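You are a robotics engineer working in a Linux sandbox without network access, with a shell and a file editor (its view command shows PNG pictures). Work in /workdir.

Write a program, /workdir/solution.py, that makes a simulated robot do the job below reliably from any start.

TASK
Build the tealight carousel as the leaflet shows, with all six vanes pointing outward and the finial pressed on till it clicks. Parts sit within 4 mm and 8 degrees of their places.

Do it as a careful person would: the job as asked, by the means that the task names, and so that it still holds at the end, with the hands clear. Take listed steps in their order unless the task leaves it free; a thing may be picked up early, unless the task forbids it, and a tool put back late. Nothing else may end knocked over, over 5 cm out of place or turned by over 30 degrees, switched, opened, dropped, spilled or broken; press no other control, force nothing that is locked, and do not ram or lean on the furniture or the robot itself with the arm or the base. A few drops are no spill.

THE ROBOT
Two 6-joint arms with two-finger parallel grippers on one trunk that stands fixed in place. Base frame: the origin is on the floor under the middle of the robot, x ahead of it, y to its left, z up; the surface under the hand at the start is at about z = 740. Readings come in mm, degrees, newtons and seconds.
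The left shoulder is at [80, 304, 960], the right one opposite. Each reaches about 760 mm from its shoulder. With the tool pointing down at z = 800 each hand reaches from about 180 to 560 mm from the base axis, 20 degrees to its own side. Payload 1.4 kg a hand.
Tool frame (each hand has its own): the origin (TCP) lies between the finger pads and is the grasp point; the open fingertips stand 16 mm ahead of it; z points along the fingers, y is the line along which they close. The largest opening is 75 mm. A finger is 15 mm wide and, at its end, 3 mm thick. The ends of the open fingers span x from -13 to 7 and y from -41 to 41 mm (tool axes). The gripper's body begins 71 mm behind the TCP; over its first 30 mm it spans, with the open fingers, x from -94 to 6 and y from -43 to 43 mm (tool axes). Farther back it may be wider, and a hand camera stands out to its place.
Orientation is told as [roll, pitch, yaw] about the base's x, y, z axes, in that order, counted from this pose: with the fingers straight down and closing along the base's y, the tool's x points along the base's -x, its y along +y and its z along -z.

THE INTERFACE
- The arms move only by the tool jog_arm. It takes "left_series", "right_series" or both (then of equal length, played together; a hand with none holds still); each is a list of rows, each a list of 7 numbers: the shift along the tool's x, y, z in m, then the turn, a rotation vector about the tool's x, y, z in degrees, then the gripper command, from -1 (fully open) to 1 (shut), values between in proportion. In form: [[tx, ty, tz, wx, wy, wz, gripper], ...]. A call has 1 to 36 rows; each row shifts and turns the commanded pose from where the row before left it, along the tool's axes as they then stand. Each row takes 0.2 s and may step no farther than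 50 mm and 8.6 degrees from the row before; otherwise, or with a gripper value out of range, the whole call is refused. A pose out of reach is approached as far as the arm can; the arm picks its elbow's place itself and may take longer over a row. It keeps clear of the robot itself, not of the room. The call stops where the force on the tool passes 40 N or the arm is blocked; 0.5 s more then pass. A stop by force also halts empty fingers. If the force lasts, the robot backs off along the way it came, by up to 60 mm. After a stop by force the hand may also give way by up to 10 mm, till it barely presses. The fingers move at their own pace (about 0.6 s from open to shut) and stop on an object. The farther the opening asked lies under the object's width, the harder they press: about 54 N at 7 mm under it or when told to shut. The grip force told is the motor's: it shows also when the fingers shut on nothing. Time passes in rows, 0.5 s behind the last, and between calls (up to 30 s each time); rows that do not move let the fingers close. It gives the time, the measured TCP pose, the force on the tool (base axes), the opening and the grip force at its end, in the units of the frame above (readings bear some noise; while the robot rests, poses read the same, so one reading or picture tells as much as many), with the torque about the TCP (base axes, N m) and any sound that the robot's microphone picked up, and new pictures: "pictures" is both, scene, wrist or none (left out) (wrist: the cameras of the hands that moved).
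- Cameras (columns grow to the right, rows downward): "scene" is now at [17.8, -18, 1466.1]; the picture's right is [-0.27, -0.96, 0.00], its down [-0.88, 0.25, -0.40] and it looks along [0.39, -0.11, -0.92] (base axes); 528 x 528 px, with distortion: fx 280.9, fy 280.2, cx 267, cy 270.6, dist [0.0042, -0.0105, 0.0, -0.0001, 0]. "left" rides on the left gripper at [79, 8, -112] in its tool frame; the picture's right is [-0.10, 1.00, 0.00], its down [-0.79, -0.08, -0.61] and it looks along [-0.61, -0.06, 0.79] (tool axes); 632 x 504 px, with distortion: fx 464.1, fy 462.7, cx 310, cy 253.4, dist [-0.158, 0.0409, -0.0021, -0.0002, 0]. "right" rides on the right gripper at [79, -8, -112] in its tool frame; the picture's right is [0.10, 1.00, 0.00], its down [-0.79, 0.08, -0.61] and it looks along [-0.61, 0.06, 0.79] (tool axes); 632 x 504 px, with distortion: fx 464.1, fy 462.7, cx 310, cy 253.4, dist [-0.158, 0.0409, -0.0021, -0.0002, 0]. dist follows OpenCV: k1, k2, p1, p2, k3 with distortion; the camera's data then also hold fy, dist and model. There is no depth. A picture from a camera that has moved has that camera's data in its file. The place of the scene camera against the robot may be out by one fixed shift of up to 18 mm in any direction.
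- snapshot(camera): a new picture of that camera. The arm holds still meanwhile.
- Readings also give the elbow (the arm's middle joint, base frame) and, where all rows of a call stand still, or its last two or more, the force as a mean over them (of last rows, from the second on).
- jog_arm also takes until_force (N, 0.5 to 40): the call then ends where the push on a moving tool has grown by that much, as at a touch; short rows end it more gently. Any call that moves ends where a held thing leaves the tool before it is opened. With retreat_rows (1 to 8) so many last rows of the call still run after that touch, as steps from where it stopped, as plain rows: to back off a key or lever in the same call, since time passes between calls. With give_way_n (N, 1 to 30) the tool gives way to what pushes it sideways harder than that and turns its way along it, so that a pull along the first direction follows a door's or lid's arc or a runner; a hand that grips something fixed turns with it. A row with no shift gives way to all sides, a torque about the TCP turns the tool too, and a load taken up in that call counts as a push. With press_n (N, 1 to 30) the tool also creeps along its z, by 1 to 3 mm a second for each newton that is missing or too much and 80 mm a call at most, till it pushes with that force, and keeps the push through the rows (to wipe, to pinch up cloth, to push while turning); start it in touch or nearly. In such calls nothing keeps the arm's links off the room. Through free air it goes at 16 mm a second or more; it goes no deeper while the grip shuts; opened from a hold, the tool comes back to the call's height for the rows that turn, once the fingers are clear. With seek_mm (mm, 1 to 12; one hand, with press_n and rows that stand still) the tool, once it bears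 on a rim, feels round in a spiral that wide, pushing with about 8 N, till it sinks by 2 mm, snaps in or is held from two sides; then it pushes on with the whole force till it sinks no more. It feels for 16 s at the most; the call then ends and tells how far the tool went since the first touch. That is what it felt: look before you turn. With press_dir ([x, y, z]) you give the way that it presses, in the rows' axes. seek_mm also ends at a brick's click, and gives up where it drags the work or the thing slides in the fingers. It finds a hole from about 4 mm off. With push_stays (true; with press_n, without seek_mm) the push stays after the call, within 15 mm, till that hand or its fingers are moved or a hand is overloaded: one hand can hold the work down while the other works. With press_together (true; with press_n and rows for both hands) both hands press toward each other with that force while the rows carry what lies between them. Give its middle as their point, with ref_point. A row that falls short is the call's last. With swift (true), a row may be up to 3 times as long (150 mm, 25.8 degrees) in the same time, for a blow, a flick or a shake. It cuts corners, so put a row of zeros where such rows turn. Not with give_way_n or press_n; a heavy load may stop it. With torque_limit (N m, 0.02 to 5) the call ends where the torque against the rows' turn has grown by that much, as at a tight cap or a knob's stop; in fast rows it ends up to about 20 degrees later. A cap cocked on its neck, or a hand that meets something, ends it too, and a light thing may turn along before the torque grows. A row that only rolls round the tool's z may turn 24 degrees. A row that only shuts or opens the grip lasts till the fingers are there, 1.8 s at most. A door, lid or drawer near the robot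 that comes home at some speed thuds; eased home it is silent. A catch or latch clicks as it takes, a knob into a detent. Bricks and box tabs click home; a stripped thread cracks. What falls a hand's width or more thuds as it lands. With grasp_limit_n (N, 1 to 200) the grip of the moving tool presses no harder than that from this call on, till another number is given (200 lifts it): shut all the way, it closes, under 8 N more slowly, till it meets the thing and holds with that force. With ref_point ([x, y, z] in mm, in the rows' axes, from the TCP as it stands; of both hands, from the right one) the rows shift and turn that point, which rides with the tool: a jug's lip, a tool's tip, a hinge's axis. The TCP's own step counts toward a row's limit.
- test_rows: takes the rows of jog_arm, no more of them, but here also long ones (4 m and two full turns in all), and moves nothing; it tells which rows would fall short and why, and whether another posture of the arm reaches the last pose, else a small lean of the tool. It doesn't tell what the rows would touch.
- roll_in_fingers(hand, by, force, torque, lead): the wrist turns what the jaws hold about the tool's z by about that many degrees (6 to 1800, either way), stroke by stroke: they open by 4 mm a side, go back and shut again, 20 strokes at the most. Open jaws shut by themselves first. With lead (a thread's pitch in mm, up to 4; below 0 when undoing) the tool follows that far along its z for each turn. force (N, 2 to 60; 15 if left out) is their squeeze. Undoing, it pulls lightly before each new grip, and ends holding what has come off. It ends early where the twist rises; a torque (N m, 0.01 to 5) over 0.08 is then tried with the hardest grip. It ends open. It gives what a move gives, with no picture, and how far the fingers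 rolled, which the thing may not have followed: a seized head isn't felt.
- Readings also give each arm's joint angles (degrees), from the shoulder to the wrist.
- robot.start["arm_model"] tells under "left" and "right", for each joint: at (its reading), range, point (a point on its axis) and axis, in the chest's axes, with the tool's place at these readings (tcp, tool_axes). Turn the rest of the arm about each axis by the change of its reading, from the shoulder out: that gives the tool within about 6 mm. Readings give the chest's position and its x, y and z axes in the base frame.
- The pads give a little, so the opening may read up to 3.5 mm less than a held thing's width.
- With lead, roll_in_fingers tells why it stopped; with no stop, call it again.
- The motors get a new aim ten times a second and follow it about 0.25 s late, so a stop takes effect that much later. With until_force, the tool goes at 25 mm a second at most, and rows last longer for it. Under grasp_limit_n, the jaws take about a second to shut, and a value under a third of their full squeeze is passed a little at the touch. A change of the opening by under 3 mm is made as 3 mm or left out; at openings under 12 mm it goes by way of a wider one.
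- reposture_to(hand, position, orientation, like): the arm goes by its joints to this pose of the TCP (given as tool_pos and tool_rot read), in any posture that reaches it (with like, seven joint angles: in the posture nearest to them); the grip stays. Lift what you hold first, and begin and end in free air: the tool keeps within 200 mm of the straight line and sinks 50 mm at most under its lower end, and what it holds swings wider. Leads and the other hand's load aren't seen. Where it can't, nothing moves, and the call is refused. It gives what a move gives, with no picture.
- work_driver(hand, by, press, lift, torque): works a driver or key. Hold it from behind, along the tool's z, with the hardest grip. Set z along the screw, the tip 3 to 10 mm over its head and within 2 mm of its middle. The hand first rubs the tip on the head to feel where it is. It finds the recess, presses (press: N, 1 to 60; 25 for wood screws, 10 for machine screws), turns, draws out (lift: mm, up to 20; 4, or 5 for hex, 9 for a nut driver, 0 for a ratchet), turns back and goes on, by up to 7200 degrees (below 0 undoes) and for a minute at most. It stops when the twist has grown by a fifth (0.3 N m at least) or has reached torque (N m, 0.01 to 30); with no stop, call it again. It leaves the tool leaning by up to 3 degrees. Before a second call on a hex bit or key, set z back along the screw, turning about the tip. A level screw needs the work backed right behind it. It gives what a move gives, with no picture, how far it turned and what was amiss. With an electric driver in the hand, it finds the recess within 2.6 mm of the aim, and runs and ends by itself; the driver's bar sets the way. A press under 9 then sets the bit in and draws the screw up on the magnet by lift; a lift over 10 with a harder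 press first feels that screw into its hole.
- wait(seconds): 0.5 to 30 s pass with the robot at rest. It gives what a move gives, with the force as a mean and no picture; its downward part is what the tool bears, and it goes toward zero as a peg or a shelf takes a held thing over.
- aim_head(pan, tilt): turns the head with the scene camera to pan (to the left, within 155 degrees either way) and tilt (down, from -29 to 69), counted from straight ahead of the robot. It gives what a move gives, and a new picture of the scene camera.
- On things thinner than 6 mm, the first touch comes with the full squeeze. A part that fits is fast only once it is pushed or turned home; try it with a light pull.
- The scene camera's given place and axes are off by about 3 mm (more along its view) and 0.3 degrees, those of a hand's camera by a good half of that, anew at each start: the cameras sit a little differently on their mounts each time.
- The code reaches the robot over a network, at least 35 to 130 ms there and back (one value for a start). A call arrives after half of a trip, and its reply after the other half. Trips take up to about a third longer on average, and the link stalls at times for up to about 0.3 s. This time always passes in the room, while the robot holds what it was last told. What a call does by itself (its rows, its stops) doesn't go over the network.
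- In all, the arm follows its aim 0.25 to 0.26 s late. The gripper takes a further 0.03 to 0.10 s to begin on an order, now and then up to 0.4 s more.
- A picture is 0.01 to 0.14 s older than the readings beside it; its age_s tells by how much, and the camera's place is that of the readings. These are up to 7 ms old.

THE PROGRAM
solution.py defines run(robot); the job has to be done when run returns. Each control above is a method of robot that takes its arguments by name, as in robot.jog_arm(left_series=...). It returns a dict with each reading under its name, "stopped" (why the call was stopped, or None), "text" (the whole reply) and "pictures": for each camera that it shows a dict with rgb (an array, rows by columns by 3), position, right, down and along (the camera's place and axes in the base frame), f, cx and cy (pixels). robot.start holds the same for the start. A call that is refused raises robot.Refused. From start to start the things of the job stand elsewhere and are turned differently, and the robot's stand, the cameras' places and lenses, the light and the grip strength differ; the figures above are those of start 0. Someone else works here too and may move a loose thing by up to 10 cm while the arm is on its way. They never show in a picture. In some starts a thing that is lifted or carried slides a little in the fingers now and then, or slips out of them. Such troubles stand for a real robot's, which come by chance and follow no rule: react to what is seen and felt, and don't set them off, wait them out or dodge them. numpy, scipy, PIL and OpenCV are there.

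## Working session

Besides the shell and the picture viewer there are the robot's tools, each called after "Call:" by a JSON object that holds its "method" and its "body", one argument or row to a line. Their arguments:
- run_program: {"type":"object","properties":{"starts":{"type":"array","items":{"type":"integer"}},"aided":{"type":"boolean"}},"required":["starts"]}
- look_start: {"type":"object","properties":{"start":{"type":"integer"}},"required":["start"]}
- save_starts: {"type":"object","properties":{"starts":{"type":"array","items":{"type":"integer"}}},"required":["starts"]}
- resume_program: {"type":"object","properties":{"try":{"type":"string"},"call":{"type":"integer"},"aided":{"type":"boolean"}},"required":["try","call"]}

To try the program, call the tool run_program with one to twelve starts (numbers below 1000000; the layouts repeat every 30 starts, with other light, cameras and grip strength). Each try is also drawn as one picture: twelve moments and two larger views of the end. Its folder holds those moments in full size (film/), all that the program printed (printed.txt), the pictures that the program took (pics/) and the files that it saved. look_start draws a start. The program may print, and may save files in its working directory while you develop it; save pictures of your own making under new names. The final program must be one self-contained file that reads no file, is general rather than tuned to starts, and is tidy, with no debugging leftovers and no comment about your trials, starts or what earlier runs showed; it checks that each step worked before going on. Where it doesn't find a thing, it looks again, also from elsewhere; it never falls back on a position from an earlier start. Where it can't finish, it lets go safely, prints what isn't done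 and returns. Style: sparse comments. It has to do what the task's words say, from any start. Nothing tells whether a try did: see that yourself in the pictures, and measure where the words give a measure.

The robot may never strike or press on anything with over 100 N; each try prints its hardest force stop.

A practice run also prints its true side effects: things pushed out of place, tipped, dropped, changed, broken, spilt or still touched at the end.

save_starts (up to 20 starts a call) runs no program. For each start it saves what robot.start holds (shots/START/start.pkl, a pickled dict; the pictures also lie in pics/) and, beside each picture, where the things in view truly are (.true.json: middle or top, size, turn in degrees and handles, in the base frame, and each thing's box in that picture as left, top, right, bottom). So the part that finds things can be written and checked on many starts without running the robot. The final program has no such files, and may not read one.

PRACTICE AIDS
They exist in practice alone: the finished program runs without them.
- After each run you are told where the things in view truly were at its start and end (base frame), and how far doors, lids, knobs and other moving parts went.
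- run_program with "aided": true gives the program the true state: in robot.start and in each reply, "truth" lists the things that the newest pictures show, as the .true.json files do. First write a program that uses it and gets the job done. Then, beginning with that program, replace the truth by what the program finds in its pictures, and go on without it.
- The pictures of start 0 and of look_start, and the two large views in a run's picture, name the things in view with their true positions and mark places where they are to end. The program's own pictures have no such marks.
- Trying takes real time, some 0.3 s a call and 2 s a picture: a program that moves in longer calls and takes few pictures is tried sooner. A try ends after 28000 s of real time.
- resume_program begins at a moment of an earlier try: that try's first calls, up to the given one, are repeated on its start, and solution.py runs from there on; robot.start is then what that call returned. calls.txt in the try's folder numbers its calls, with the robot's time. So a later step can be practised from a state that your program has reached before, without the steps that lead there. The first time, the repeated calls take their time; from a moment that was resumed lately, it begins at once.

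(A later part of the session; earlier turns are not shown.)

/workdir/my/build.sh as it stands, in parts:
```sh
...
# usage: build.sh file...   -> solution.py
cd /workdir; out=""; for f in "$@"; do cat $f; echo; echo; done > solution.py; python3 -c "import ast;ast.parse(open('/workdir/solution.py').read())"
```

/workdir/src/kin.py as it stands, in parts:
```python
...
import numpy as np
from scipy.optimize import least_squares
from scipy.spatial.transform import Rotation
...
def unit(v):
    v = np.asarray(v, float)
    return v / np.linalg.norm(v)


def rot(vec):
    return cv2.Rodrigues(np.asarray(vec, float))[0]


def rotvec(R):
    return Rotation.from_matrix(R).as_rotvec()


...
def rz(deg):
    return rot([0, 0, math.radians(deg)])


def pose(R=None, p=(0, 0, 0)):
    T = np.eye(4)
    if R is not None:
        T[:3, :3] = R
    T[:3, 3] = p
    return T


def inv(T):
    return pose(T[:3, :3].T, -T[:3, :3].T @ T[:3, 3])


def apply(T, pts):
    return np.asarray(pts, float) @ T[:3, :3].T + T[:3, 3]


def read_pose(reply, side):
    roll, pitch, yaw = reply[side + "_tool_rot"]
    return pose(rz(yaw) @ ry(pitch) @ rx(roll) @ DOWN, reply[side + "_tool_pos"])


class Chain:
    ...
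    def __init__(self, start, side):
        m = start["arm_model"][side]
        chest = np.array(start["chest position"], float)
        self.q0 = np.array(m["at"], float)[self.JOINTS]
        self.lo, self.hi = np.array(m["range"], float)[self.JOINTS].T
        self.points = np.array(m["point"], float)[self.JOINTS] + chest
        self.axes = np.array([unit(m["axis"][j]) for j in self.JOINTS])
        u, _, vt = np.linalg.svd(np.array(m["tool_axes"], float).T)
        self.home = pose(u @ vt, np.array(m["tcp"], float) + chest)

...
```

```bash
cd /workdir; ls runs; cat runs/*_start2/printed.txt | cut -c1-130
```

```text
003_start0
004_start0
004_start2
0.0 [-0.21 -0.79  0.98  0.27 -0.63 -0.91] [ 0.21  0.79 -0.98 -0.27  0.63  0.91] [-4.1, -2.3, -2.1]
0.25 [-0.15 -0.68  0.84  0.42 -0.15 -0.35] [ 0.4   0.93 -0.59 -0.04  0.52  0.73] [-3.8, -1.6, 0.0]
0.5 [ 0.05 -0.25  0.75  0.54  0.04 -0.05] [ 0.45  0.75 -0.25  0.21  0.71  0.8 ] [-4.6, -1.9, 0.8]
0.75 [ 0.13 -0.14  0.81  0.67  0.37  0.23] [ 0.62  0.89 -0.06  0.46  0.76  0.9 ] [-3.7, -1.4, 0.2]
1.0 [0.53 0.11 0.78 1.1  0.8  0.73] [0.47 0.89 0.22 0.4  0.7  0.77] [-3.6, -1.3, -0.4]
1.25 [0.78 0.1  0.85 1.17 1.28 0.97] [0.47 1.15 0.4  0.7  0.6  0.9 ] [-0.4, -1.0, 1.0]
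1.5 [1.16 0.21 0.8  1.33 1.62 1.46] [0.34 1.29 0.7  0.92 0.63 0.79] [-1.4, -1.4, 1.2]
1.75 [1.37 0.72 1.02 1.79 2.09 1.76] [0.38 1.03 0.73 0.83 0.53 0.86] [1.1, 0.1, 2.8]
2.0 [1.58 0.97 0.93 2.4  2.15 2.16] [0.42 1.03 1.07 0.6  0.85 0.84] [0.5, -0.8, 2.0]
2.25 [1.79 0.98 1.81 2.43 2.69 2.47] [0.46 1.27 0.44 0.94 0.69 0.91] [0.3, -0.8, 1.1]
2.5 [1.94 1.29 1.87 2.74 3.07 2.9 ] [0.56 1.21 0.63 1.01 0.68 0.85] [0.5, -1.6, 2.2]
2.75 [2.42 1.33 2.26 2.96 3.48 2.98] [0.33 1.42 0.49 1.16 0.64 1.15] [-0.2, -0.6, 1.4]
3.0 [2.58 1.8  2.42 3.7  3.93 3.51] [0.42 1.2  0.58 0.8  0.57 0.99] [0.5, -1.7, 1.2]
2.75 [2.52 1.8  2.42 3.79 3.9  3.54] [0.23 0.95 0.33 0.33 0.23 0.58] [-2.2, -0.5, 0.8]
2.5 [2.51 1.83 2.36 3.8  3.91 3.44] [-0.01  0.67  0.14 -0.05 -0.16  0.31] [-3.3, -1.6, 0.5]
2.25 [2.37 1.85 2.36 3.77 3.81 3.49] [-0.12  0.4  -0.11 -0.39 -0.43 -0.12] [-2.4, -1.3, 0.4]
2.0 [2.29 1.82 2.37 3.66 3.76 3.42] [-0.29  0.18 -0.37 -0.66 -0.76 -0.42] [-1.8, -1.0, -0.4]
1.75 [2.13 1.78 2.38 3.25 3.06 3.35] [-0.38 -0.03 -0.63 -0.62 -0.44 -0.73] [-1.3, -0.3, -1.5]
1.5 [1.93 1.8  2.25 3.18 2.94 3.06] [-0.43 -0.3  -0.75 -0.93 -0.69 -0.81] [-3.2, -0.4, -2.1]
1.25 [1.78 1.76 2.25 2.55 2.56 2.72] [-0.53 -0.51 -1.   -0.68 -0.69 -0.84] [-2.1, 0.9, -1.7]
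1.0 [1.41 1.8  1.74 2.47 2.25 2.26] [-0.41 -0.8  -0.74 -0.97 -0.75 -0.76] [-2.7, 0.2, -2.1]
0.75 [1.08 1.71 1.76 1.73 1.7  1.83] [-0.33 -0.96 -1.01 -0.6  -0.57 -0.71] [-2.0, 0.9, -1.8]
0.5 [0.9  1.71 1.7  1.44 1.62 1.56] [-0.4  -1.21 -1.2  -0.69 -0.87 -0.81] [-0.9, 0.7, -2.3]
0.25 [0.64 1.74 1.23 1.16 1.02 1.11] [-0.39 -1.49 -0.98 -0.78 -0.64 -0.73] [-0.6, 0.7, -2.3]
0.0 [0.41 1.69 1.1  0.84 0.76 0.78] [-0.41 -1.69 -1.1  -0.84 -0.76 -0.78] [-0.6, 2.0, -2.9]
-0.25 [0.15 1.53 1.05 0.22 0.39 0.44] [-0.4  -1.78 -1.3  -0.6  -0.76 -0.81] [-1.1, 0.1, -3.4]
-0.5 [-0.09  1.25  0.74  0.08 -0.03  0.2 ] [-0.41 -1.75 -1.24 -0.83 -0.72 -0.95] [-1.0, -0.5, -2.4]
-0.75 [-0.44  1.05  0.17 -0.21 -0.47 -0.14] [-0.31 -1.8  -0.92 -0.92 -0.66 -0.98] [-0.2, 0.2, -2.0]
-1.0 [-0.68  0.64  0.17 -0.61 -0.87 -0.98] [-0.32 -1.64 -1.17 -0.89 -0.63 -0.52] [-1.2, 0.3, -2.9]
-1.25 [-0.69  0.44 -0.07 -1.   -0.88 -1.09] [-0.56 -1.69 -1.18 -0.88 -1.   -0.78] [-1.2, 1.7, -1.9]
-1.5 [-1.06  0.46 -0.95 -1.06 -1.38 -1.36] [-0.44 -1.96 -0.55 -1.19 -0.87 -0.89] [-0.2, 1.4, -2.0]
-1.75 [-1.41  0.13 -0.91 -1.53 -2.04 -1.71] [-0.34 -1.88 -0.84 -1.09 -0.59 -0.91] [-0.9, 1.0, -2.1]
-2.0 [-1.55 -0.13 -1.36 -1.85 -2.14 -2.26] [-0.45 -1.87 -0.64 -1.15 -0.86 -0.74] [-1.0, 0.8, -2.0]
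-2.25 [-1.97 -0.36 -1.35 -2.54 -2.67 -2.58] [-0.28 -1.89 -0.9  -0.84 -0.7  -0.79] [0.7, 0.3, -3.6]
-2.5 [-2.09 -0.92 -1.36 -3.01 -2.77 -2.71] [-0.41 -1.58 -1.14 -0.74 -0.98 -1.04] [0.4, 0.4, -1.6]
-2.75 [-2.43 -1.01 -1.57 -3.32 -3.52 -3.35] [-0.32 -1.74 -1.18 -0.81 -0.61 -0.77] [-0.2, 0.2, -1.6]
-3.0 [-2.62 -1.11 -2.11 -3.43 -3.78 -3.46] [-0.38 -1.89 -0.89 -1.07 -0.72 -1.04] [0.2, 1.3, -3.4]
-2.75 [-2.61 -1.17 -2.09 -3.5  -3.76 -3.44] [-0.14 -1.58 -0.66 -0.62 -0.36 -0.68] [2.9, 1.1, -1.1]
-2.5 [-2.54 -1.18 -2.06 -3.51 -3.77 -3.47] [ 0.04 -1.32 -0.44 -0.24  0.02 -0.28] [2.5, 0.0, -0.3]
-2.25 [-2.42 -1.1  -2.15 -3.4  -3.78 -3.45] [ 0.17 -1.15 -0.1   0.03  0.41  0.08] [2.0, -0.3, -1.8]
-2.0 [-2.3  -1.12 -2.13 -3.39 -3.68 -3.43] [ 0.3  -0.88  0.13  0.39  0.68  0.43] [2.3, -0.2, -0.4]
-1.75 [-2.03 -1.15 -2.11 -3.28 -3.08 -3.27] [ 0.28 -0.6   0.36  0.65  0.45  0.65] [2.6, -0.3, 0.5]
-1.5 [-1.9  -1.12 -2.12 -2.61 -2.69 -3.14] [ 0.4  -0.38  0.62  0.36  0.44  0.89] [0.7, 0.0, 0.7]
-1.25 [-1.67 -1.15 -1.82 -2.72 -2.39 -2.91] [ 0.42 -0.1   0.57  0.85  0.52  1.03] [2.1, -0.3, 1.2]
-1.0 [-1.6  -1.16 -1.38 -2.45 -2.3  -2.43] [0.6  0.16 0.38 0.95 0.8  0.93] [1.4, -0.9, 1.0]
-0.75 [-1.23 -1.12 -1.43 -1.6  -1.64 -2.05] [0.48 0.37 0.68 0.48 0.51 0.92] [1.0, -0.8, 1.3]
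-0.5 [-0.95 -1.12 -1.32 -1.48 -1.47 -1.77] [0.45 0.62 0.82 0.73 0.72 1.02] [2.0, -0.3, 1.3]
-0.25 [-0.81 -1.08 -0.84 -1.25 -1.32 -1.62] [0.56 0.83 0.59 0.88 0.95 1.24] [1.8, -0.7, 1.9]
0.0 [-0.42 -1.05 -0.6  -0.75 -0.55 -0.93] [0.42 1.05 0.6  0.75 0.55 0.93] [0.4, -0.5, 1.3]
0.25 [-0.24 -1.03 -0.31 -0.5  -0.37 -0.75] [0.49 1.28 0.56 0.88 0.74 1.12] [0.1, -0.6, 1.7]
0.5 [ 0.06 -0.69 -0.1  -0.03  0.   -0.35] [0.44 1.19 0.6  0.78 0.75 1.1 ] [0.0, -0.7, 1.2]
0.75 [ 0.53 -0.57 -0.06  0.5   0.66  0.13] [0.22 1.32 0.81 0.63 0.47 0.99] [1.1, -0.5, 0.8]
1.0 [ 0.53 -0.55  0.61  0.59  0.86  0.73] [0.47 1.55 0.39 0.91 0.64 0.77] [0.0, -0.5, 2.0]
0.0 [-0.12  1.17  0.99  0.8  -0.63  0.71] [ 0.12 -1.17 -0.99 -0.8   0.63 -0.71] [0.8, 0.8, -0.4]
0.25 [-0.02  1.11  1.07  0.66 -0.29  0.7 ] [ 0.27 -0.86 -0.82 -0.28  0.67 -0.32] [2.3, 0.5, 0.0]
0.5 [-0.02  1.12  1.08  0.66 -0.19  0.7 ] [ 0.52 -0.62 -0.58  0.09  0.94  0.05] [1.2, -0.5, -0.6]
0.75 [0.43 1.11 1.12 0.7  0.48 0.84] [ 0.32 -0.36 -0.37  0.43  0.65  0.28] [-0.3, -1.3, -1.1]
1.0 [0.54 1.16 1.05 0.79 0.77 0.86] [ 0.46 -0.16 -0.05  0.71  0.73  0.64] [0.4, -1.0, -0.6]
1.25 [0.92 1.24 0.97 1.31 1.15 0.91] [0.33 0.01 0.28 0.56 0.72 0.96] [-0.6, -0.7, -1.2]
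1.5 [0.99 1.18 1.09 1.22 1.37 1.51] [0.51 0.32 0.41 1.03 0.88 0.74] [2.8, -0.3, 1.4]
1.75 [1.37 1.21 1.09 1.7  1.69 1.65] [0.38 0.54 0.66 0.93 0.94 0.98] [1.5, 0.4, 0.9]
2.0 [1.58 1.12 1.63 1.82 2.18 2.18] [0.42 0.88 0.37 1.18 0.82 0.82] [0.5, -0.5, 2.4]
2.25 [1.9  1.2  1.53 2.53 2.7  2.66] [0.35 1.05 0.72 0.84 0.67 0.71] [0.1, -1.6, 1.1]
2.5 [2.16 1.31 2.1  2.73 3.15 2.93] [0.34 1.19 0.4  1.02 0.6  0.82] [-1.7, -1.0, 1.8]
2.75 [2.4  1.59 2.28 3.   3.41 3.15] [0.35 1.16 0.47 1.13 0.71 0.98] [0.4, -0.6, 1.5]
3.0 [2.63 2.14 2.21 3.77 3.95 3.71] [0.37 0.86 0.79 0.73 0.55 0.79] [-0.8, -1.2, 1.3]
2.75 [2.61 2.13 2.2  3.79 3.95 3.7 ] [0.14 0.62 0.55 0.33 0.18 0.43] [-0.6, 0.2, 1.2]
2.5 [2.4  2.06 2.31 3.69 3.81 3.58] [ 0.1   0.44  0.19  0.06 -0.06  0.17] [0.4, 0.4, 0.9]
2.25 [2.41 2.09 2.26 3.73 3.81 3.59] [-0.16  0.16 -0.01 -0.35 -0.44 -0.21] [-0.3, -1.1, -0.1]
2.0 [2.21 2.04 2.32 3.64 3.27 3.48] [-0.21 -0.04 -0.32 -0.64 -0.27 -0.48] [0.3, 1.3, -0.4]
1.75 [2.19 2.08 2.22 3.69 3.21 3.55] [-0.44 -0.33 -0.47 -1.07 -0.58 -0.92] [-2.3, -0.2, -0.6]
1.5 [1.76 2.08 2.23 3.17 2.68 2.9 ] [-0.26 -0.58 -0.73 -0.92 -0.43 -0.65] [0.1, 0.9, -1.0]
1.25 [1.74 2.14 2.06 3.18 2.7  2.87] [-0.49 -0.89 -0.81 -1.31 -0.82 -0.99] [-2.3, 0.7, -1.1]
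1.0 [1.3  2.07 2.12 2.61 1.91 2.29] [-0.3  -1.07 -1.12 -1.11 -0.41 -0.79] [-1.2, 0.3, -1.8]
0.75 [1.15 2.05 2.05 1.93 1.45 1.87] [-0.4  -1.3  -1.3  -0.81 -0.32 -0.75] [2.0, 0.9, -1.3]
0.5 [0.85 2.   1.71 1.72 1.19 1.8 ] [-0.35 -1.5  -1.21 -0.97 -0.44 -1.05] [0.6, -0.7, -3.3]
0.25 [0.78 1.91 1.27 1.6  1.15 1.3 ] [-0.53 -1.66 -1.02 -1.22 -0.78 -0.92] [-0.7, 1.2, -2.8]
0.0 [0.43 1.53 1.27 0.88 0.56 0.85] [-0.43 -1.53 -1.27 -0.88 -0.56 -0.85] [1.4, 0.5, -2.4]
-0.25 [0.07 1.3  0.7  0.44 0.21 0.64] [-0.32 -1.55 -0.95 -0.82 -0.59 -1.02] [0.3, 0.7, -1.3]
-0.5 [-0.03  0.94  0.64 -0.09  0.15  0.17] [-0.47 -1.44 -1.14 -0.66 -0.9  -0.92] [1.4, 1.4, -1.5]
-0.75 [-0.44  0.81  0.39 -0.29 -0.54 -0.27] [-0.31 -1.56 -1.14 -0.84 -0.59 -0.86] [0.9, 1.9, -1.3]
-1.0 [-0.65  0.58  0.34 -0.49 -0.84 -0.86] [-0.35 -1.58 -1.34 -1.01 -0.66 -0.64] [-0.6, 1.4, -3.2]
-1.25 [-0.85  0.38  0.1  -0.86 -1.18 -0.96] [-0.4  -1.63 -1.35 -1.02 -0.7  -0.92] [0.1, 1.0, -2.6]
-1.5 [-1.24 -0.01 -0.05 -1.26 -1.84 -1.67] [-0.26 -1.49 -1.45 -0.99 -0.41 -0.58] [-0.4, 1.4, -3.3]
-1.75 [-1.39 -0.12 -0.62 -1.54 -1.97 -1.65] [-0.36 -1.63 -1.13 -1.08 -0.65 -0.98] [0.4, 0.9, -3.0]
-2.0 [-1.58 -0.24 -0.97 -1.96 -2.36 -2.  ] [-0.42 -1.76 -1.03 -1.04 -0.64 -1.  ] [-0.9, 0.9, -2.9]
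-2.25 [-1.92 -0.79 -1.24 -2.37 -2.97 -2.52] [-0.33 -1.46 -1.01 -1.01 -0.4  -0.85] [0.5, 1.4, -1.9]
-2.5 [-2.24 -0.93 -1.21 -2.73 -3.44 -3.09] [-0.26 -1.57 -1.29 -1.02 -0.31 -0.66] [-0.5, 0.7, -3.4]
-2.75 [-2.25 -1.24 -1.43 -3.11 -3.43 -3.13] [-0.5  -1.51 -1.32 -1.01 -0.7  -1.  ] [-0.9, 0.8, -3.6]
-3.0 [-2.79 -1.27 -1.84 -3.49 -4.11 -3.66] [-0.21 -1.73 -1.16 -1.01 -0.39 -0.84] [-0.5, 0.9, -2.8]
-2.75 [-2.77 -1.25 -1.89 -3.44 -4.1  -3.65] [ 0.02 -1.5  -0.86 -0.68 -0.02 -0.48] [0.2, 1.1, -2.3]
-2.5 [-2.47 -1.35 -1.76 -3.55 -3.87 -3.5 ] [-0.03 -1.15 -0.74 -0.2   0.12 -0.25] [0.3, -0.3, -2.4]
-2.25 [-2.49 -1.26 -1.91 -3.42 -4.06 -3.59] [ 0.24 -0.99 -0.34  0.04  0.68  0.21] [-1.3, -1.2, -2.4]
-2.0 [-2.42 -1.36 -1.76 -3.55 -3.9  -3.54] [ 0.42 -0.64 -0.24  0.55  0.9   0.54] [0.4, -0.8, -1.4]
-1.75 [-2.1  -1.25 -1.96 -3.35 -3.24 -3.44] [ 0.35 -0.5   0.21  0.73  0.61  0.81] [1.5, -0.7, 0.6]
-1.5 [-1.81 -1.26 -1.85 -3.47 -2.7  -3.13] [ 0.31 -0.24  0.35  1.22  0.45  0.88] [3.6, -0.5, 2.4]
-1.25 [-1.74 -1.22 -1.88 -2.75 -2.57 -2.81] [ 0.49 -0.03  0.63  0.88  0.69  0.94] [0.8, -0.4, 0.4]
-1.0 [-1.37 -1.29 -1.69 -2.61 -2.17 -2.15] [0.37 0.29 0.69 1.11 0.67 0.65] [2.5, -0.8, 2.0]
-0.75 [-1.08 -1.24 -1.19 -1.95 -1.73 -1.75] [0.33 0.49 0.44 0.83 0.61 0.63] [0.2, -0.5, 1.4]
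-0.5 [-1.04 -1.25 -1.14 -1.81 -1.8  -1.78] [0.54 0.75 0.64 1.06 1.05 1.03] [0.8, -0.6, 0.8]
-0.25 [-0.7  -1.17 -1.09 -1.49 -1.08 -1.27] [0.45 0.92 0.84 1.11 0.71 0.89] [1.1, -0.9, 2.2]
0.0 [-0.4  -1.04 -0.92 -1.16 -0.53 -0.76] [0.4  1.04 0.92 1.16 0.53 0.76] [0.3, -0.7, 1.4]
0.25 [-0.18 -0.8  -0.33 -0.36 -0.16 -0.36] [0.43 1.05 0.58 0.74 0.54 0.73] [-1.2, -0.9, 0.2]
0.5 [-0.   -0.66 -0.07 -0.35 -0.16 -0.32] [0.5  1.16 0.57 1.1  0.91 1.07] [-1.2, -1.1, 1.1]
0.75 [ 0.33 -0.27 -0.17  0.27  0.16  0.18] [0.42 1.02 0.92 0.86 0.96 0.95] [0.4, -1.2, 1.9]
1.0 [ 0.73 -0.16  0.49  0.35  1.08  0.64] [0.27 1.16 0.51 1.15 0.42 0.86] [0.3, -1.7, 1.6]
```

```bash
cd /workdir; cat > src/vision.py <<'E'
class Shape:
    """Sharp edges, turned flanks and convex solids of a part, in its own frame."""

    def __init__(self, step=1.5):
        self.step = step
        self.points, self.tangents = np.zeros((0, 3)), np.zeros((0, 3))
        self.flanks = np.zeros((0, 5))
        self.solids, self.corners, self.paints = [], [], []

    def line(self, a, b):
        a, b = np.asarray(a, float), np.asarray(b, float)
        n = max(1, int(np.linalg.norm(b - a) / self.step) - 1)
        pts = a + np.outer(np.arange(1, n + 1) / (n + 1), b - a)
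        self.points = np.vstack([self.points, pts])
        self.tangents = np.vstack([self.tangents, np.tile(unit(b - a), (n, 1))])

    def outline(self, pts):
        for a, b in zip(pts, np.roll(pts, -1, axis=0)):
            self.line(a, b)

    def circle(self, r, z, at=(0, 0)):
        n = max(12, int(2 * math.pi * r / self.step))
        a = np.arange(n) * 2 * math.pi / n
        self.points = np.vstack([self.points, np.c_[at[0] + r * np.cos(a), at[1] + r * np.sin(a), np.full(n, z)]])
        self.tangents = np.vstack([self.tangents, np.c_[-np.sin(a), np.cos(a), np.zeros(n)]])

    def solid(self, pts, paint=None):
        planes = np.unique(np.round(ConvexHull(pts).equations, 4), axis=0)
        self.solids.append(planes)
        self.corners.append(np.asarray(pts, float))
        self.paints.append(paint)

    def prism(self, low, high, paint=None, edges="low high side"):
        self.solid(np.vstack([low, high]), paint)
        if "low" in edges:
            self.outline(low)
        if "high" in edges:
            self.outline(high)
        if "side" in edges:
            for a, b in zip(low, high):
                self.line(a, b)

    def box(self, xs, ys, zs, paint=None, edges="low high side", turn=0):
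        self.prism(rectangle(xs, ys, zs[0], turn), rectangle(xs, ys, zs[1], turn), paint, edges)

    def turned(self, profile, paint=None, rims=(), at=(0, 0), flanks=True):
        """A body of revolution from (radius, height) pairs; rims lists the corners that show as circles."""
        a = np.arange(14) * math.pi / 7
        for (r0, z0), (r1, z1) in zip(profile, profile[1:]):
            if z1 - z0 < 0.01:
                continue
            self.solid([(at[0] + r * math.cos(t), at[1] + r * math.sin(t), z) for r, z in ((r0, z0), (r1, z1)) for t in a], paint)
            if flanks:
                n = max(1, int((z1 - z0) / self.step))
                t = (np.arange(n) + 0.5) / n
                rows = np.c_[np.tile(at, (n, 1)), z0 + t * (z1 - z0), r0 + t * (r1 - r0), np.full(n, (r1 - r0) / (z1 - z0))]
                self.flanks = np.vstack([self.flanks, rows])
        for k in rims:
            self.circle(*profile[k], at)

    def edges(self, eye):
        """Edge points and their directions as seen from the eye."""
        x, y, z, r, slope = self.flanks.T
        dx, dy = eye[0] - x, eye[1] - y
        c = (r + slope * (eye[2] - z)) / np.maximum(np.hypot(dx, dy), 1e-6)
        ok = np.abs(c) < 0.97
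        pts, tans = [self.points], [self.tangents]
        for sign in (-1, 1):
            a = np.arctan2(dy, dx) + sign * np.arccos(np.clip(c, -1, 1))
            pts.append(np.c_[x + r * np.cos(a), y + r * np.sin(a), z][ok])
            tans.append(np.c_[slope * np.cos(a), slope * np.sin(a), np.ones(len(a))][ok])
        return np.vstack(pts), np.vstack(tans)

    def hides(self, eye, pts, swell=-0.12):
        """Which of the points lie behind this shape's solids."""
        hidden = np.zeros(len(pts), bool)
        rays = pts - eye
        length = np.linalg.norm(rays, axis=1)
        for planes, corners in zip(self.solids, self.corners):
            middle = corners.mean(0)
            radius = np.linalg.norm(corners - middle, axis=1).max() + max(swell, 0)
            along = rays @ (middle - eye) / length
            near = np.nonzero(~hidden & (np.sum((middle - eye) ** 2) - along ** 2 < radius ** 2))[0]
            if not len(near):
                continue
            gap = planes[:, :3] @ eye + planes[:, 3] - swell
            rate = rays[near] @ planes[:, :3].T
            t = -gap / np.where(np.abs(rate) < 1e-9, 1e-9, rate)
            enter = np.where(rate < 0, t, 0).max(1)
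            leave = np.where(rate >= 0, t, 1).min(1)
            hidden[near[np.maximum(enter, 0) < np.minimum(leave, 1)]] = True
        return hidden


def rectangle(xs, ys, z, turn=0):
    return np.array([(xs[0], ys[0], z), (xs[1], ys[0], z), (xs[1], ys[1], z), (xs[0], ys[1], z)], float) @ rz(turn).T


class Picture:
    """A camera picture with its lens and its colour gradients."""

    def __init__(self, data):
        self.rgb = np.asarray(data["rgb"])
        self.height, self.width = self.rgb.shape[:2]
        self.focal = np.array([data["f"], data.get("fy", data["f"])], float)
        self.centre = np.array([data["cx"], data["cy"]], float)
        self.dist = np.zeros(5) if data.get("dist") is None else np.asarray(data["dist"], float)
        u, _, vt = np.linalg.svd(np.array([data["right"], data["down"], data["along"]], float).T)
        self.read = pose(u @ vt, data["position"])
        self.soft = cv2.GaussianBlur(self.rgb.astype(np.float32), (0, 0), 0.7)
        self.tensor = None

    def project(self, pts):
        """Pixels of points in the camera frame, and which of them fall in the picture."""
        depth = np.maximum(pts[..., 2], 1.0)
        x, y = pts[..., 0] / depth, pts[..., 1] / depth
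        r2 = x * x + y * y
        k1, k2, p1, p2, k3 = self.dist
        k = 1 + r2 * (k1 + r2 * (k2 + r2 * k3))
        uv = np.stack([x * k + 2 * p1 * x * y + p2 * (r2 + 2 * x * x), y * k + 2 * p2 * x * y + p1 * (r2 + 2 * y * y)], -1)
        uv = uv * self.focal + self.centre
        inside = (uv[..., 0] > 3) & (uv[..., 0] < self.width - 4) & (uv[..., 1] > 3) & (uv[..., 1] < self.height - 4)
        return uv, inside & (pts[..., 2] > 20) & (r2 < 2.2)

    def rays(self, uv):
        K = np.array([[self.focal[0], 0, self.centre[0]], [0, self.focal[1], self.centre[1]], [0, 0, 1]])
        xy = cv2.undistortPointsIter(np.asarray(uv, float).reshape(-1, 1, 2), K, self.dist, None, None, (3, 20, 1e-6))
        return np.c_[xy.reshape(-1, 2), np.ones(len(xy))]

    def edge_strength(self, uv, normals):
        """How much more the colour changes across than along the given edges."""
        if self.tensor is None:
            tone = np.log(self.soft + 25)
            gx, gy = cv2.Sobel(tone, -1, 1, 0, scale=1 / 8), cv2.Sobel(tone, -1, 0, 1, scale=1 / 8)
            self.tensor = cv2.GaussianBlur(np.dstack([(gx * gx).sum(2), (gx * gy).sum(2), (gy * gy).sum(2)]), (0, 0), 0.8)
        col = np.clip(np.rint(uv[..., 0]), 0, self.width - 1).astype(int)
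        row = np.clip(np.rint(uv[..., 1]), 0, self.height - 1).astype(int)
        J = self.tensor[row, col]
        nx, ny = normals[..., 0], normals[..., 1]
        across = np.abs(J[..., 0] * nx * nx + 2 * J[..., 1] * nx * ny + J[..., 2] * ny * ny)
        net = np.maximum(np.sqrt(across) - 1.5 * np.sqrt(np.abs(J[..., 0] + J[..., 2] - across)), 0)
        return net / (net + 0.04)

    def find_edges(self, uv, normals, reach):
        """Offset along the normal to the likeliest edge at each point, and its weight."""
        half = int(math.ceil(reach)) + 2
        steps = np.arange(-half, half + 0.1, 0.5)
        tangents = normals[:, ::-1] * [1, -1]
        profile = 0
        for side in (-1.5, 0, 1.5):
            grid = ((uv + side * tangents)[:, None] + steps[None, :, None] * normals[:, None]).astype(np.float32)
            profile = profile + cv2.remap(self.soft, grid[..., 0], grid[..., 1], cv2.INTER_CUBIC, borderMode=cv2.BORDER_REPLICATE) / 3
        change = profile[:, 2:] - profile[:, :-2]
        slope = np.linalg.norm(change, axis=2)
        contrast = np.linalg.norm(change / (profile[:, 1:-1] + 25), axis=2)[:, 1:-1]
        a, b, c = slope[:, :-2], slope[:, 1:-1], slope[:, 2:]
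        offset = steps[2:-2] + 0.25 * (a - c) / np.minimum(a - 2 * b + c, -1e-6) * ((b > a) & (b >= c))
        weight = np.clip((contrast - 0.012) / (contrast + 0.03), 0, 1) * ((b > a) & (b >= c) & (b > 2.2) & (np.abs(offset) <= reach))
        best = np.argmax(weight * np.exp(-(offset / (0.9 * reach)) ** 2), axis=1)
        rows = np.arange(len(uv))
        return offset[rows, best], weight[rows, best]


def twist(T):
    return np.r_[T[:3, 3], rotvec(T[:3, :3])]


def nudged(T, delta):
    return T @ pose(rot(delta[3:]), delta[:3])


class Fit:
    """Poses of hands and parts, adjusted together until their edges match the pictures."""

    def __init__(self):
        self.poses, self.free, self.shapes, self.blockers = {}, [], {}, []
        self.views, self.ties, self.scores = [], [], {}

    def add(self, name, T, shape=None, spread=None, parent=None):
        """A body; with spread (mm x3, degrees x3, its own axes) it may move that far against its parent."""
        self.poses[name] = T.copy()
        if shape is not None:
            self.shapes[name] = shape
        if spread is not None:
            self.free.append(name)
            self.tie(name, parent, T if parent is None else inv(self.poses[parent]) @ T, spread)

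    def tie(self, name, parent, relative, spread):
        self.ties.append((name, parent, inv(relative), 1 / np.r_[spread[:3], np.radians(spread[3:])]))

    def block(self, name, shape, swell=1.0):
        self.blockers.append((name, shape, swell))

    def view(self, picture, carrier, mount):
        self.views.append((picture, carrier, mount))

    def camera(self, view):
        return self.poses[view[1]] @ view[2]

    def samples(self, view, name, spacing=3.0):
        """The visible edge points of a body, thinned out to an even spacing in the picture."""
        camera, T = self.camera(view), self.poses[name]
        pts, tans = self.shapes[name].edges(apply(inv(T), camera[:3, 3]))
        uv, normals, ok = self.imaged(view, name, pts, tans)
        keep = np.nonzero(ok)[0]
        for other, shape, swell in [(n, s, -0.12 if n == name else 0.3) for n, s in self.shapes.items()] + self.blockers:
            if len(keep) and (other != name or swell < 0):
                back = inv(self.poses[other])
                keep = keep[~shape.hides(apply(back, camera[:3, 3]), apply(back @ T, pts[keep]), swell)]
        cells = np.c_[np.floor(uv[keep] / spacing), np.abs(normals[keep, 0]) > 0.7]
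        keep = keep[np.unique(cells, axis=0, return_index=True)[1]]
        return pts[keep], tans[keep]

    def imaged(self, view, name, pts, tans):
        T = inv(self.camera(view)) @ self.poses[name]
        uv, ok = view[0].project(apply(T, pts))
        along = view[0].project(apply(T, pts + 0.1 * tans))[0] - uv
        size = np.linalg.norm(along, axis=1)
        return uv, along[:, ::-1] * [1, -1] / np.maximum(size, 1e-9)[:, None], ok & (size > 0.02)

    def slide(self, view, names, mover, reach):
        """Shifts the mover across the view to where the named bodies' edges match best."""
        picture = view[0]
        sets = [(name, *self.samples(view, name, 5.0)) for name in names]
        sets = [s for s in sets if len(s[1])]
        if sum(len(s[1]) for s in sets) < 12:
            return
        uv, normals = [np.vstack(a) for a in zip(*[self.imaged(view, *s)[:2] for s in sets])]
        thin = slice(None, None, 1 + len(uv) // 350)
        span = np.arange(-reach, reach + 0.1, 1.0 if reach < 20 else 2.0)
        shifts = np.stack(np.meshgrid(span, span), -1).reshape(-1, 2)
        score = picture.edge_strength(uv[thin] + shifts[:, None], normals[thin]).mean(1)
        best = shifts[np.argmax(score * (1 - 0.12 * (shifts ** 2).sum(1) / reach ** 2))]
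        camera = self.camera(view)
        middle = np.vstack([apply(inv(camera) @ self.poses[s[0]], s[1]) for s in sets]).mean(0)
        shift = camera[:3, :3] @ (picture.rays(picture.project(middle)[0] + best)[0] * middle[2] - middle)
        for name in mover:
            self.poses[name][:3, 3] += -shift if name == view[1] else shift

    def solve(self, reaches=(6, 4, 3, 2, 1.5, 1.5)):
        index = {name: 6 * k for k, name in enumerate(self.free)}
        size = 6 * len(index)
        for turn, reach in enumerate(reaches):
            if turn % 2 == 0:
                sets = [(view, name, *self.samples(view, name)) for view in self.views for name in self.shapes]
                sets = [s for s in sets if len(s[2]) > 3]
            found = []
            for view, name, pts, tans in sets:
                uv, normals, _ = self.imaged(view, name, pts, tans)
                offset, weight = view[0].find_edges(uv, normals, reach)
                found.append((uv + offset[:, None] * normals, normals, weight))
            for _ in range(3):
                H, g = np.zeros((size, size)), np.zeros(size)
                self.scores = {}
                for (view, name, pts, _), (goal, normals, weight) in zip(sets, found):
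                    miss, J = self.edge_rows(view, name, pts, goal, normals, index)
                    w = weight / (1 + (miss / (0.3 * reach)) ** 2) ** 2 / max(1.0, 0.4 * reach) ** 2
                    H += J.T @ (J * w[:, None])
                    g += J.T @ (miss * w)
                    hits, count = self.scores.get(name, (0, 0))
                    self.scores[name] = (hits + int(np.sum((np.abs(miss) < 0.8) & (weight > 0.25))), count + len(miss))
                for tie in self.ties:
                    miss, J = self.tie_rows(tie, index)
                    H += J.T @ J
                    g += J.T @ miss
                delta = np.linalg.solve(H, g)
                for name, k in index.items():
                    self.poses[name] = nudged(self.poses[name], delta[k:k + 6])
        self.covariance, self.index = np.linalg.inv(H), index
        return self

    def edge_rows(self, view, name, pts, goal, normals, index):
        picture, carrier, mount = view
        T = inv(self.camera(view)) @ self.poses[name]
        seen = apply(T, pts)
        uv = picture.project(seen)[0]
        grad = np.stack([((picture.project(seen + 0.01 * e)[0] - uv) * normals).sum(1) * 100 for e in np.eye(3)], 1)
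        J = np.zeros((len(pts), 6 * len(index)))
        if name in index:
            own = grad @ T[:3, :3]
            J[:, index[name]:index[name] + 6] += np.c_[own, np.cross(pts, own)]
        if carrier in index:
            own = grad @ mount[:3, :3].T
            J[:, index[carrier]:index[carrier] + 6] -= np.c_[own, np.cross(apply(mount, seen), own)]
        return ((goal - uv) * normals).sum(1), J

    def tie_rows(self, tie, index):
        name, parent, back, weight = tie
        relative = self.poses[name] if parent is None else inv(self.poses[parent]) @ self.poses[name]
        error = back @ relative
        J = np.zeros((6, 6 * len(index)))
        own = np.eye(6)
        own[:3, :3] = error[:3, :3]
        if name in index:
            J[:, index[name]:index[name] + 6] = own
        if parent in index:
            J[:, index[parent]:index[parent] + 6] = -own @ adjoint(inv(relative))
        return -twist(error) * weight, J * weight[:, None]

    def match(self, name):
        hits, count = self.scores.get(name, (0, 0))
        return hits / max(count, 1), count


def adjoint(T):
    R, (x, y, z) = T[:3, :3], T[:3, 3]
    return np.block([[R, np.array([[0, -z, y], [z, 0, -x], [-y, x, 0]]) @ R], [np.zeros((3, 3)), R]])
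E
sed -i 's/^from scipy.optimize import least_squares/from scipy.spatial import ConvexHull/' src/kin.py
cat > my/dev.py <<'E'
import sys,pickle,json,glob,os
W='/workdir/'
for f in ['kin','vision','shapes']:
    if os.path.exists(W+f'src/{f}.py'): exec(open(W+f'src/{f}.py').read())
np.set_printoptions(precision=2,suppress=True,linewidth=200)
def loadpic(path):
    d=json.load(open(path[:-4]+'.json')); d['rgb']=cv2.imread(path)[:,:,::-1].copy(); return Picture(d)
def overlay(fit,view,scale=2,crop=None,flip=False,gain=1.0,names=None):
    pic=view[0]
    im=np.clip(pic.rgb[:,:,::-1].astype(float)*gain,0,255).astype(np.uint8)
    if crop is None: crop=(0,0,pic.width,pic.height)
    x0,y0,x1,y1=[int(c) for c in crop]; x0=max(x0,0); y0=max(y0,0)
    im=cv2.resize(im[y0:y1,x0:x1],None,fx=scale,fy=scale,interpolation=cv2.INTER_CUBIC)
    for n in (fit.shapes if names is None else names):
        p,t=fit.samples(view,n)
        if not len(p): continue
        uv,nr,_=fit.imaged(view,n,p,t); off,w=pic.find_edges(uv,nr,1.5)
        for (u,v),o,ww in zip(uv,off,w):
            col=(0,255,0) if abs(o)<0.8 and ww>0.25 else (255,0,255)
            cv2.circle(im,(int(((u-x0+0.5)*scale-0.5)*16),int(((v-y0+0.5)*scale-0.5)*16)),12 if scale>1.5 else 6,col,-1,cv2.LINE_AA,4)
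    return im[::-1,::-1].copy() if flip else im
def tile(ims,cols):
    h=max(i.shape[0] for i in ims); w=max(i.shape[1] for i in ims)
    S=np.zeros((h*((len(ims)+cols-1)//cols),w*cols,3),np.uint8)
    for k,i in enumerate(ims): S[k//cols*h:k//cols*h+i.shape[0],k%cols*w:k%cols*w+i.shape[1]]=i
    return S
def crop(path,box,scale,gain=1,flip=True):
    im=cv2.imread(path)[box[1]:box[3],box[0]:box[2]]
    im=np.clip(255*(im/255.)**(1/gain),0,255).astype(np.uint8)
    im=cv2.resize(im,None,fx=scale,fy=scale,interpolation=cv2.INTER_CUBIC)
    return im[::-1,::-1].copy() if flip else im
def fit_dims(make,dims,fits,name_pred,keys=None,rounds=4,reach=2.5,verbose=True):
    """joint fit of shape dimensions; fits: list of Fit; bodies whose name passes name_pred use make(dims)"""
    dims=dict(dims); keys=keys or list(dims)
    for rnd in range(rounds):
        base=make(dims); vars_=[make({**dims,k:dims[k]+0.02}) for k in keys]
        HH=np.eye(len(keys))*0.05; gg=np.zeros(len(keys))
        for f in fits:
            for n in f.shapes:
                if name_pred(n): f.shapes[n]=base
            f.solve((reach,reach))
            idx=f.index; m=6*len(idx); H=np.zeros((m+len(keys),)*2); g=np.zeros(m+len(keys))
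            for v in f.views:
                for n in f.shapes:
                    pts,tans=f.samples(v,n)
                    if len(pts)<4: continue
                    uv,nr,_=f.imaged(v,n,pts,tans); off,w=v[0].find_edges(uv,nr,reach)
                    miss,J=f.edge_rows(v,n,pts,uv+off[:,None]*nr,nr,idx)
                    D=np.zeros((len(pts),len(keys)))
                    if name_pred(n):
                        eye=apply(inv(f.poses[n]),f.camera(v)[:3,3])
                        from scipy.spatial import cKDTree
                        for j,s in enumerate(vars_):
                            P,T_=s.edges(eye)
                            _,i=cKDTree(np.c_[P,3*T_]).query(np.c_[pts,3*tans])
                            dd=P[i]-pts; tu=tans/np.linalg.norm(tans,axis=1)[:,None]; dd-=tu*(dd*tu).sum(1)[:,None]
                            dd[np.linalg.norm(dd,axis=1)>0.05]=0
                            D[:,j]=((f.imaged(v,n,pts+dd,tans)[0]-uv)*nr).sum(1)/0.02
                    J=np.c_[J,D]; w=w/(1+(miss/(0.35*reach))**2)**2
                    H+=J.T@(J*w[:,None]); g+=J.T@(miss*w)
            for t in f.ties:
                miss,J=f.tie_rows(t,idx); H[:m,:m]+=J.T@J; g[:m]+=J.T@miss
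            A=np.linalg.inv(H[:m,:m]); B=H[m:,:m]
            HH+=H[m:,m:]-B@A@B.T; gg+=g[m:]-B@A@g[:m]
        d=np.linalg.solve(HH,gg); sd=np.sqrt(np.diag(np.linalg.inv(HH)))
        for k,x in zip(keys,d): dims[k]+=float(np.clip(x,-1,1))
    if verbose: print(' '.join(f'{k}={dims[k]:.2f}({s:.2f})' for k,s in zip(keys,sd)))
    return dims
E
python3 - <<'E'
exec(open('/workdir/my/dev.py').read())
P='/workdir/runs/003_start0/pics/'
cv2.imwrite('/workdir/my/a.png',tile([crop(P+'033_right.png',(370,30,630,230),3,1.3),crop(P+'038_right.png',(180,50,440,330),3,1.6),crop(P+'028_right.png',(130,130,430,420),2.6,1.2),crop(P+'025_right.png',(70,50,390,310),2.4,1.0)],2))
E
```

```text
(no output)
```

View /workdir/my/a.png

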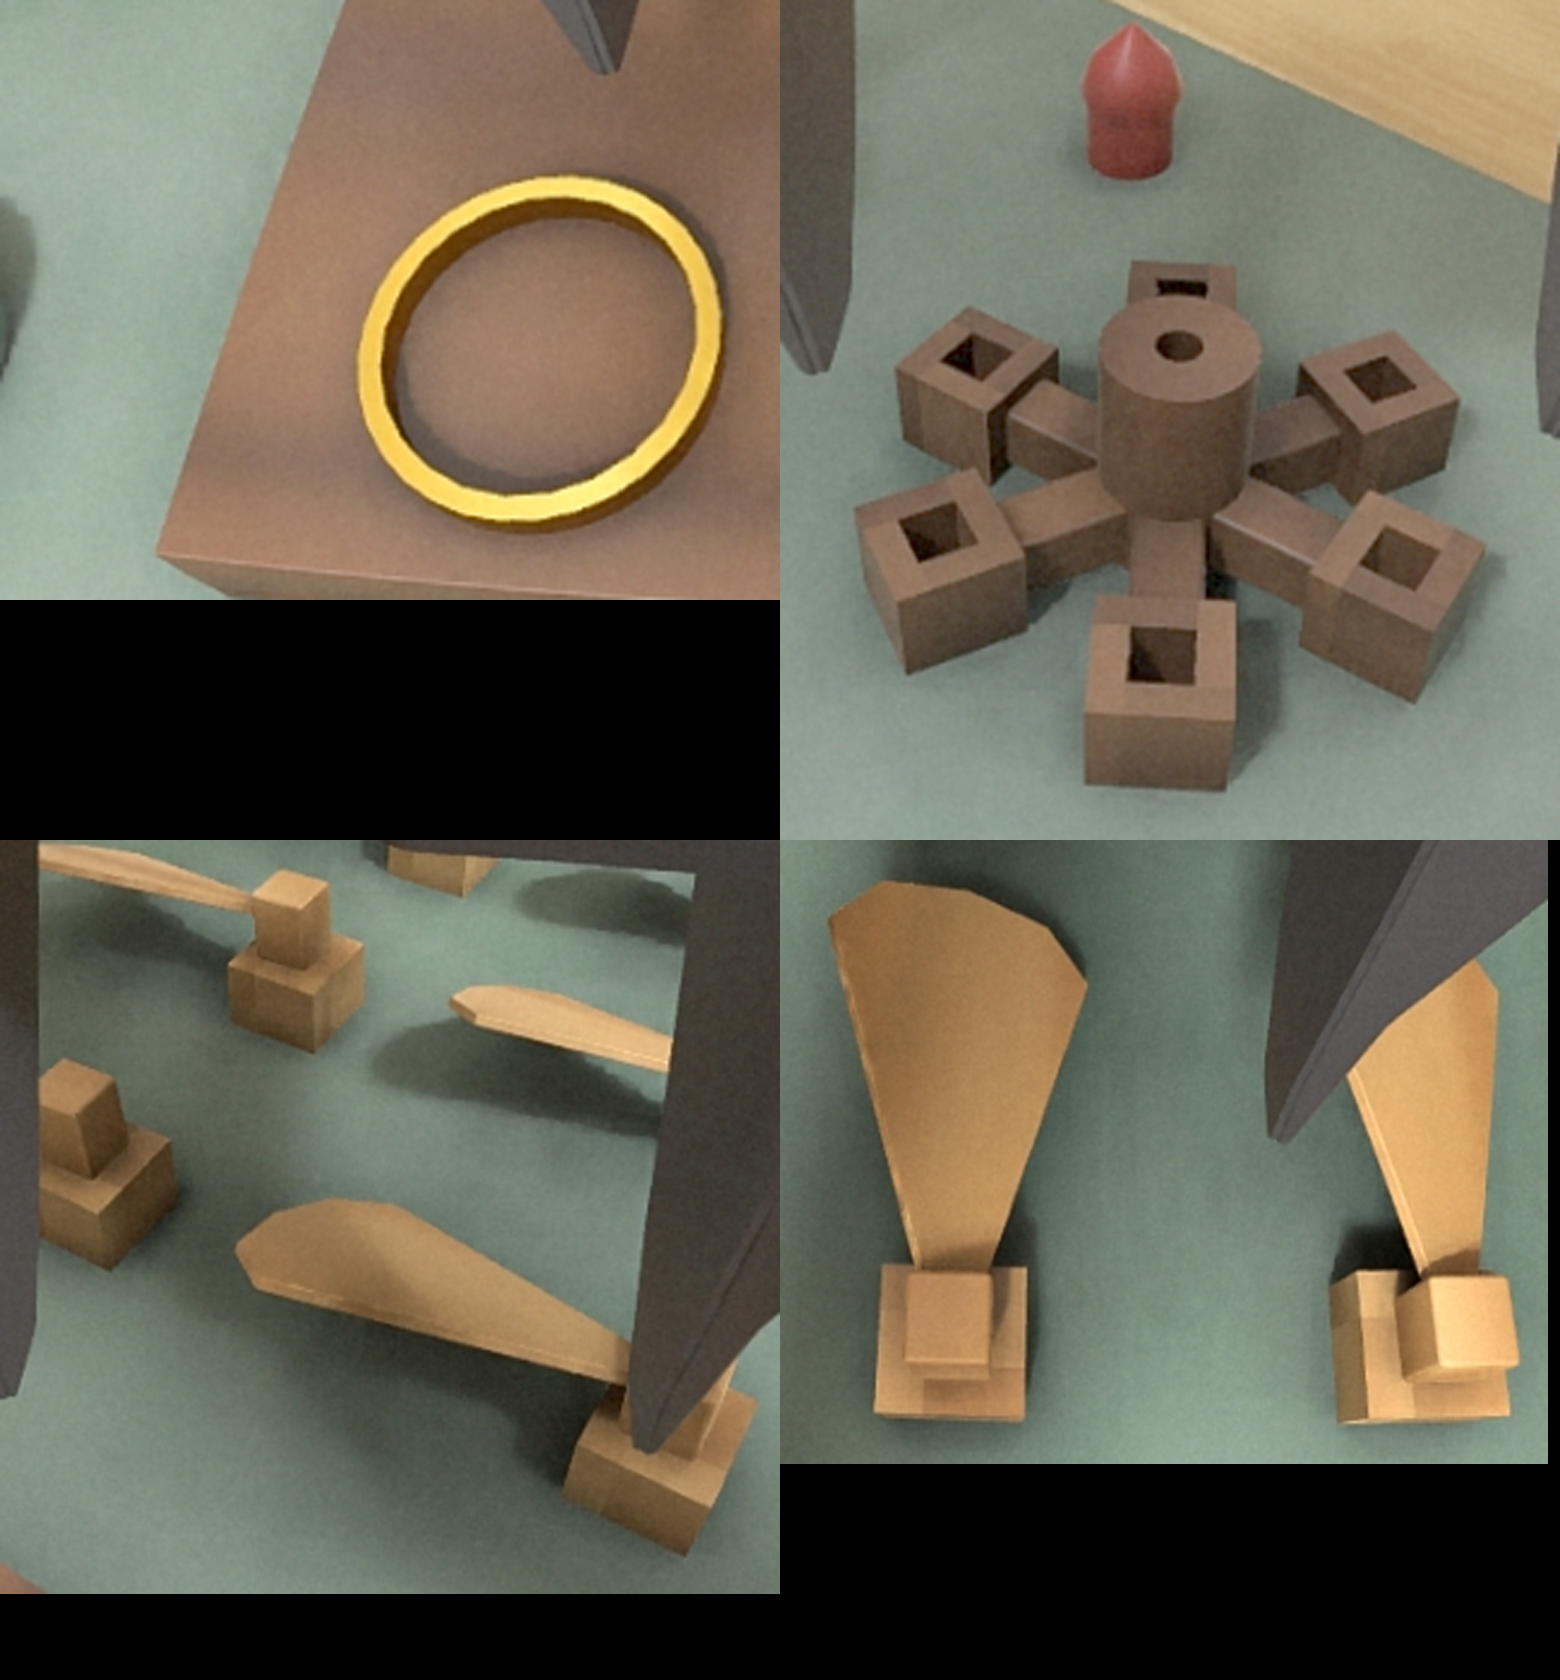

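```bash
cd /workdir; cat > my/fitbase.py <<'E'
exec(open('/workdir/my/dev.py').read())
def make(d):
    s=Shape(2.0)
    s.box((-95,95),(-100,100),(0,d['h']),edges='high side')
    for sx in (-1,1):
        for sy in (-1,1):
            at=(sx*d['rx'],sy*d['ry'])
            s.circle(d['ri'],d['top'],at); s.circle(d['ro'],d['top'],at)
    s.circle(d['rc'],d['h'])
    for sy in (-1,1): s.circle(d['rp'],d['h'],(0,sy*d['py']))
    return s
D=dict(h=22,top=28,rx=64,ry=56,ri=20,ro=23,rc=3.3,rp=4.3,py=84)
def finger_mask():
    s=Shape()
    for g in (-1,1):
        s.solid([(x,g*y,z) for x,y,z in [(4,36,18),(-6,36,18),(4,42,18),(-6,42,18),(8,36,-5),(-16,36,-5),(8,48,-5),(-16,48,-5),(10,36,-70),(-70,36,-70),(10,66,-70),(-70,66,-70)]])
    s.box((-94,14),(-70,70),(-110,-66))
    return s
MOUNT=None
fits=[];info=[]
for run,truth in [('004_start0',(479,-201,3)),('004_start2',(460,-205,0))]:
    log=pickle.load(open(W+f'runs/{run}/log.pkl','rb'))
    for name,side,cmd,r in log:
        if not r.get('pictures'): continue
        pic=Picture(r['pictures'][side]); T=read_pose(r,side); mount=inv(T)@pic.read
        f=Fit(); f.add('base',pose(rz(truth[2]),(truth[0],truth[1],749)),make(D))
        f.add('hand',T,None,(20,20,20,6,6,6)); f.block('hand',finger_mask()); f.view(pic,'hand',mount)
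        fits.append(f); info.append((run,name,side,cmd,r,T,mount))
if __name__=='__main__':
    M=np.array([twist(i[6]) for i in info]); print('mount',M.mean(0),M.std(0)*[1,1,1,57,57,57])
    sel=[k for k,i in enumerate(info) if i[1]=='base']
    ims=[]
    for k in sel[:6]:
        f=fits[k]; f.slide(f.views[0],['base'],['hand'],60); f.solve((20,15,10,8,6,4,3,2)); ims.append(overlay(f,f.views[0],1)); print(f.match('base'))
    cv2.imwrite(W+'my/a.png',tile(ims,3))
E
time python3 my/fitbase.py
```

```text
mount [  78.99   -7.82 -111.89   -0.53   -0.48    1.42] [0.61 0.56 0.2  0.05 0.04 0.03]
(0.5493372606774669, 679)
(0.5645390070921986, 705)
(0.5805921052631579, 608)
(0.5183553597650514, 681)
(0.5073099415204678, 684)
(0.5679542203147353, 699)
real	0m1.570s
user	0m1.275s
sys	0m0.489s
```

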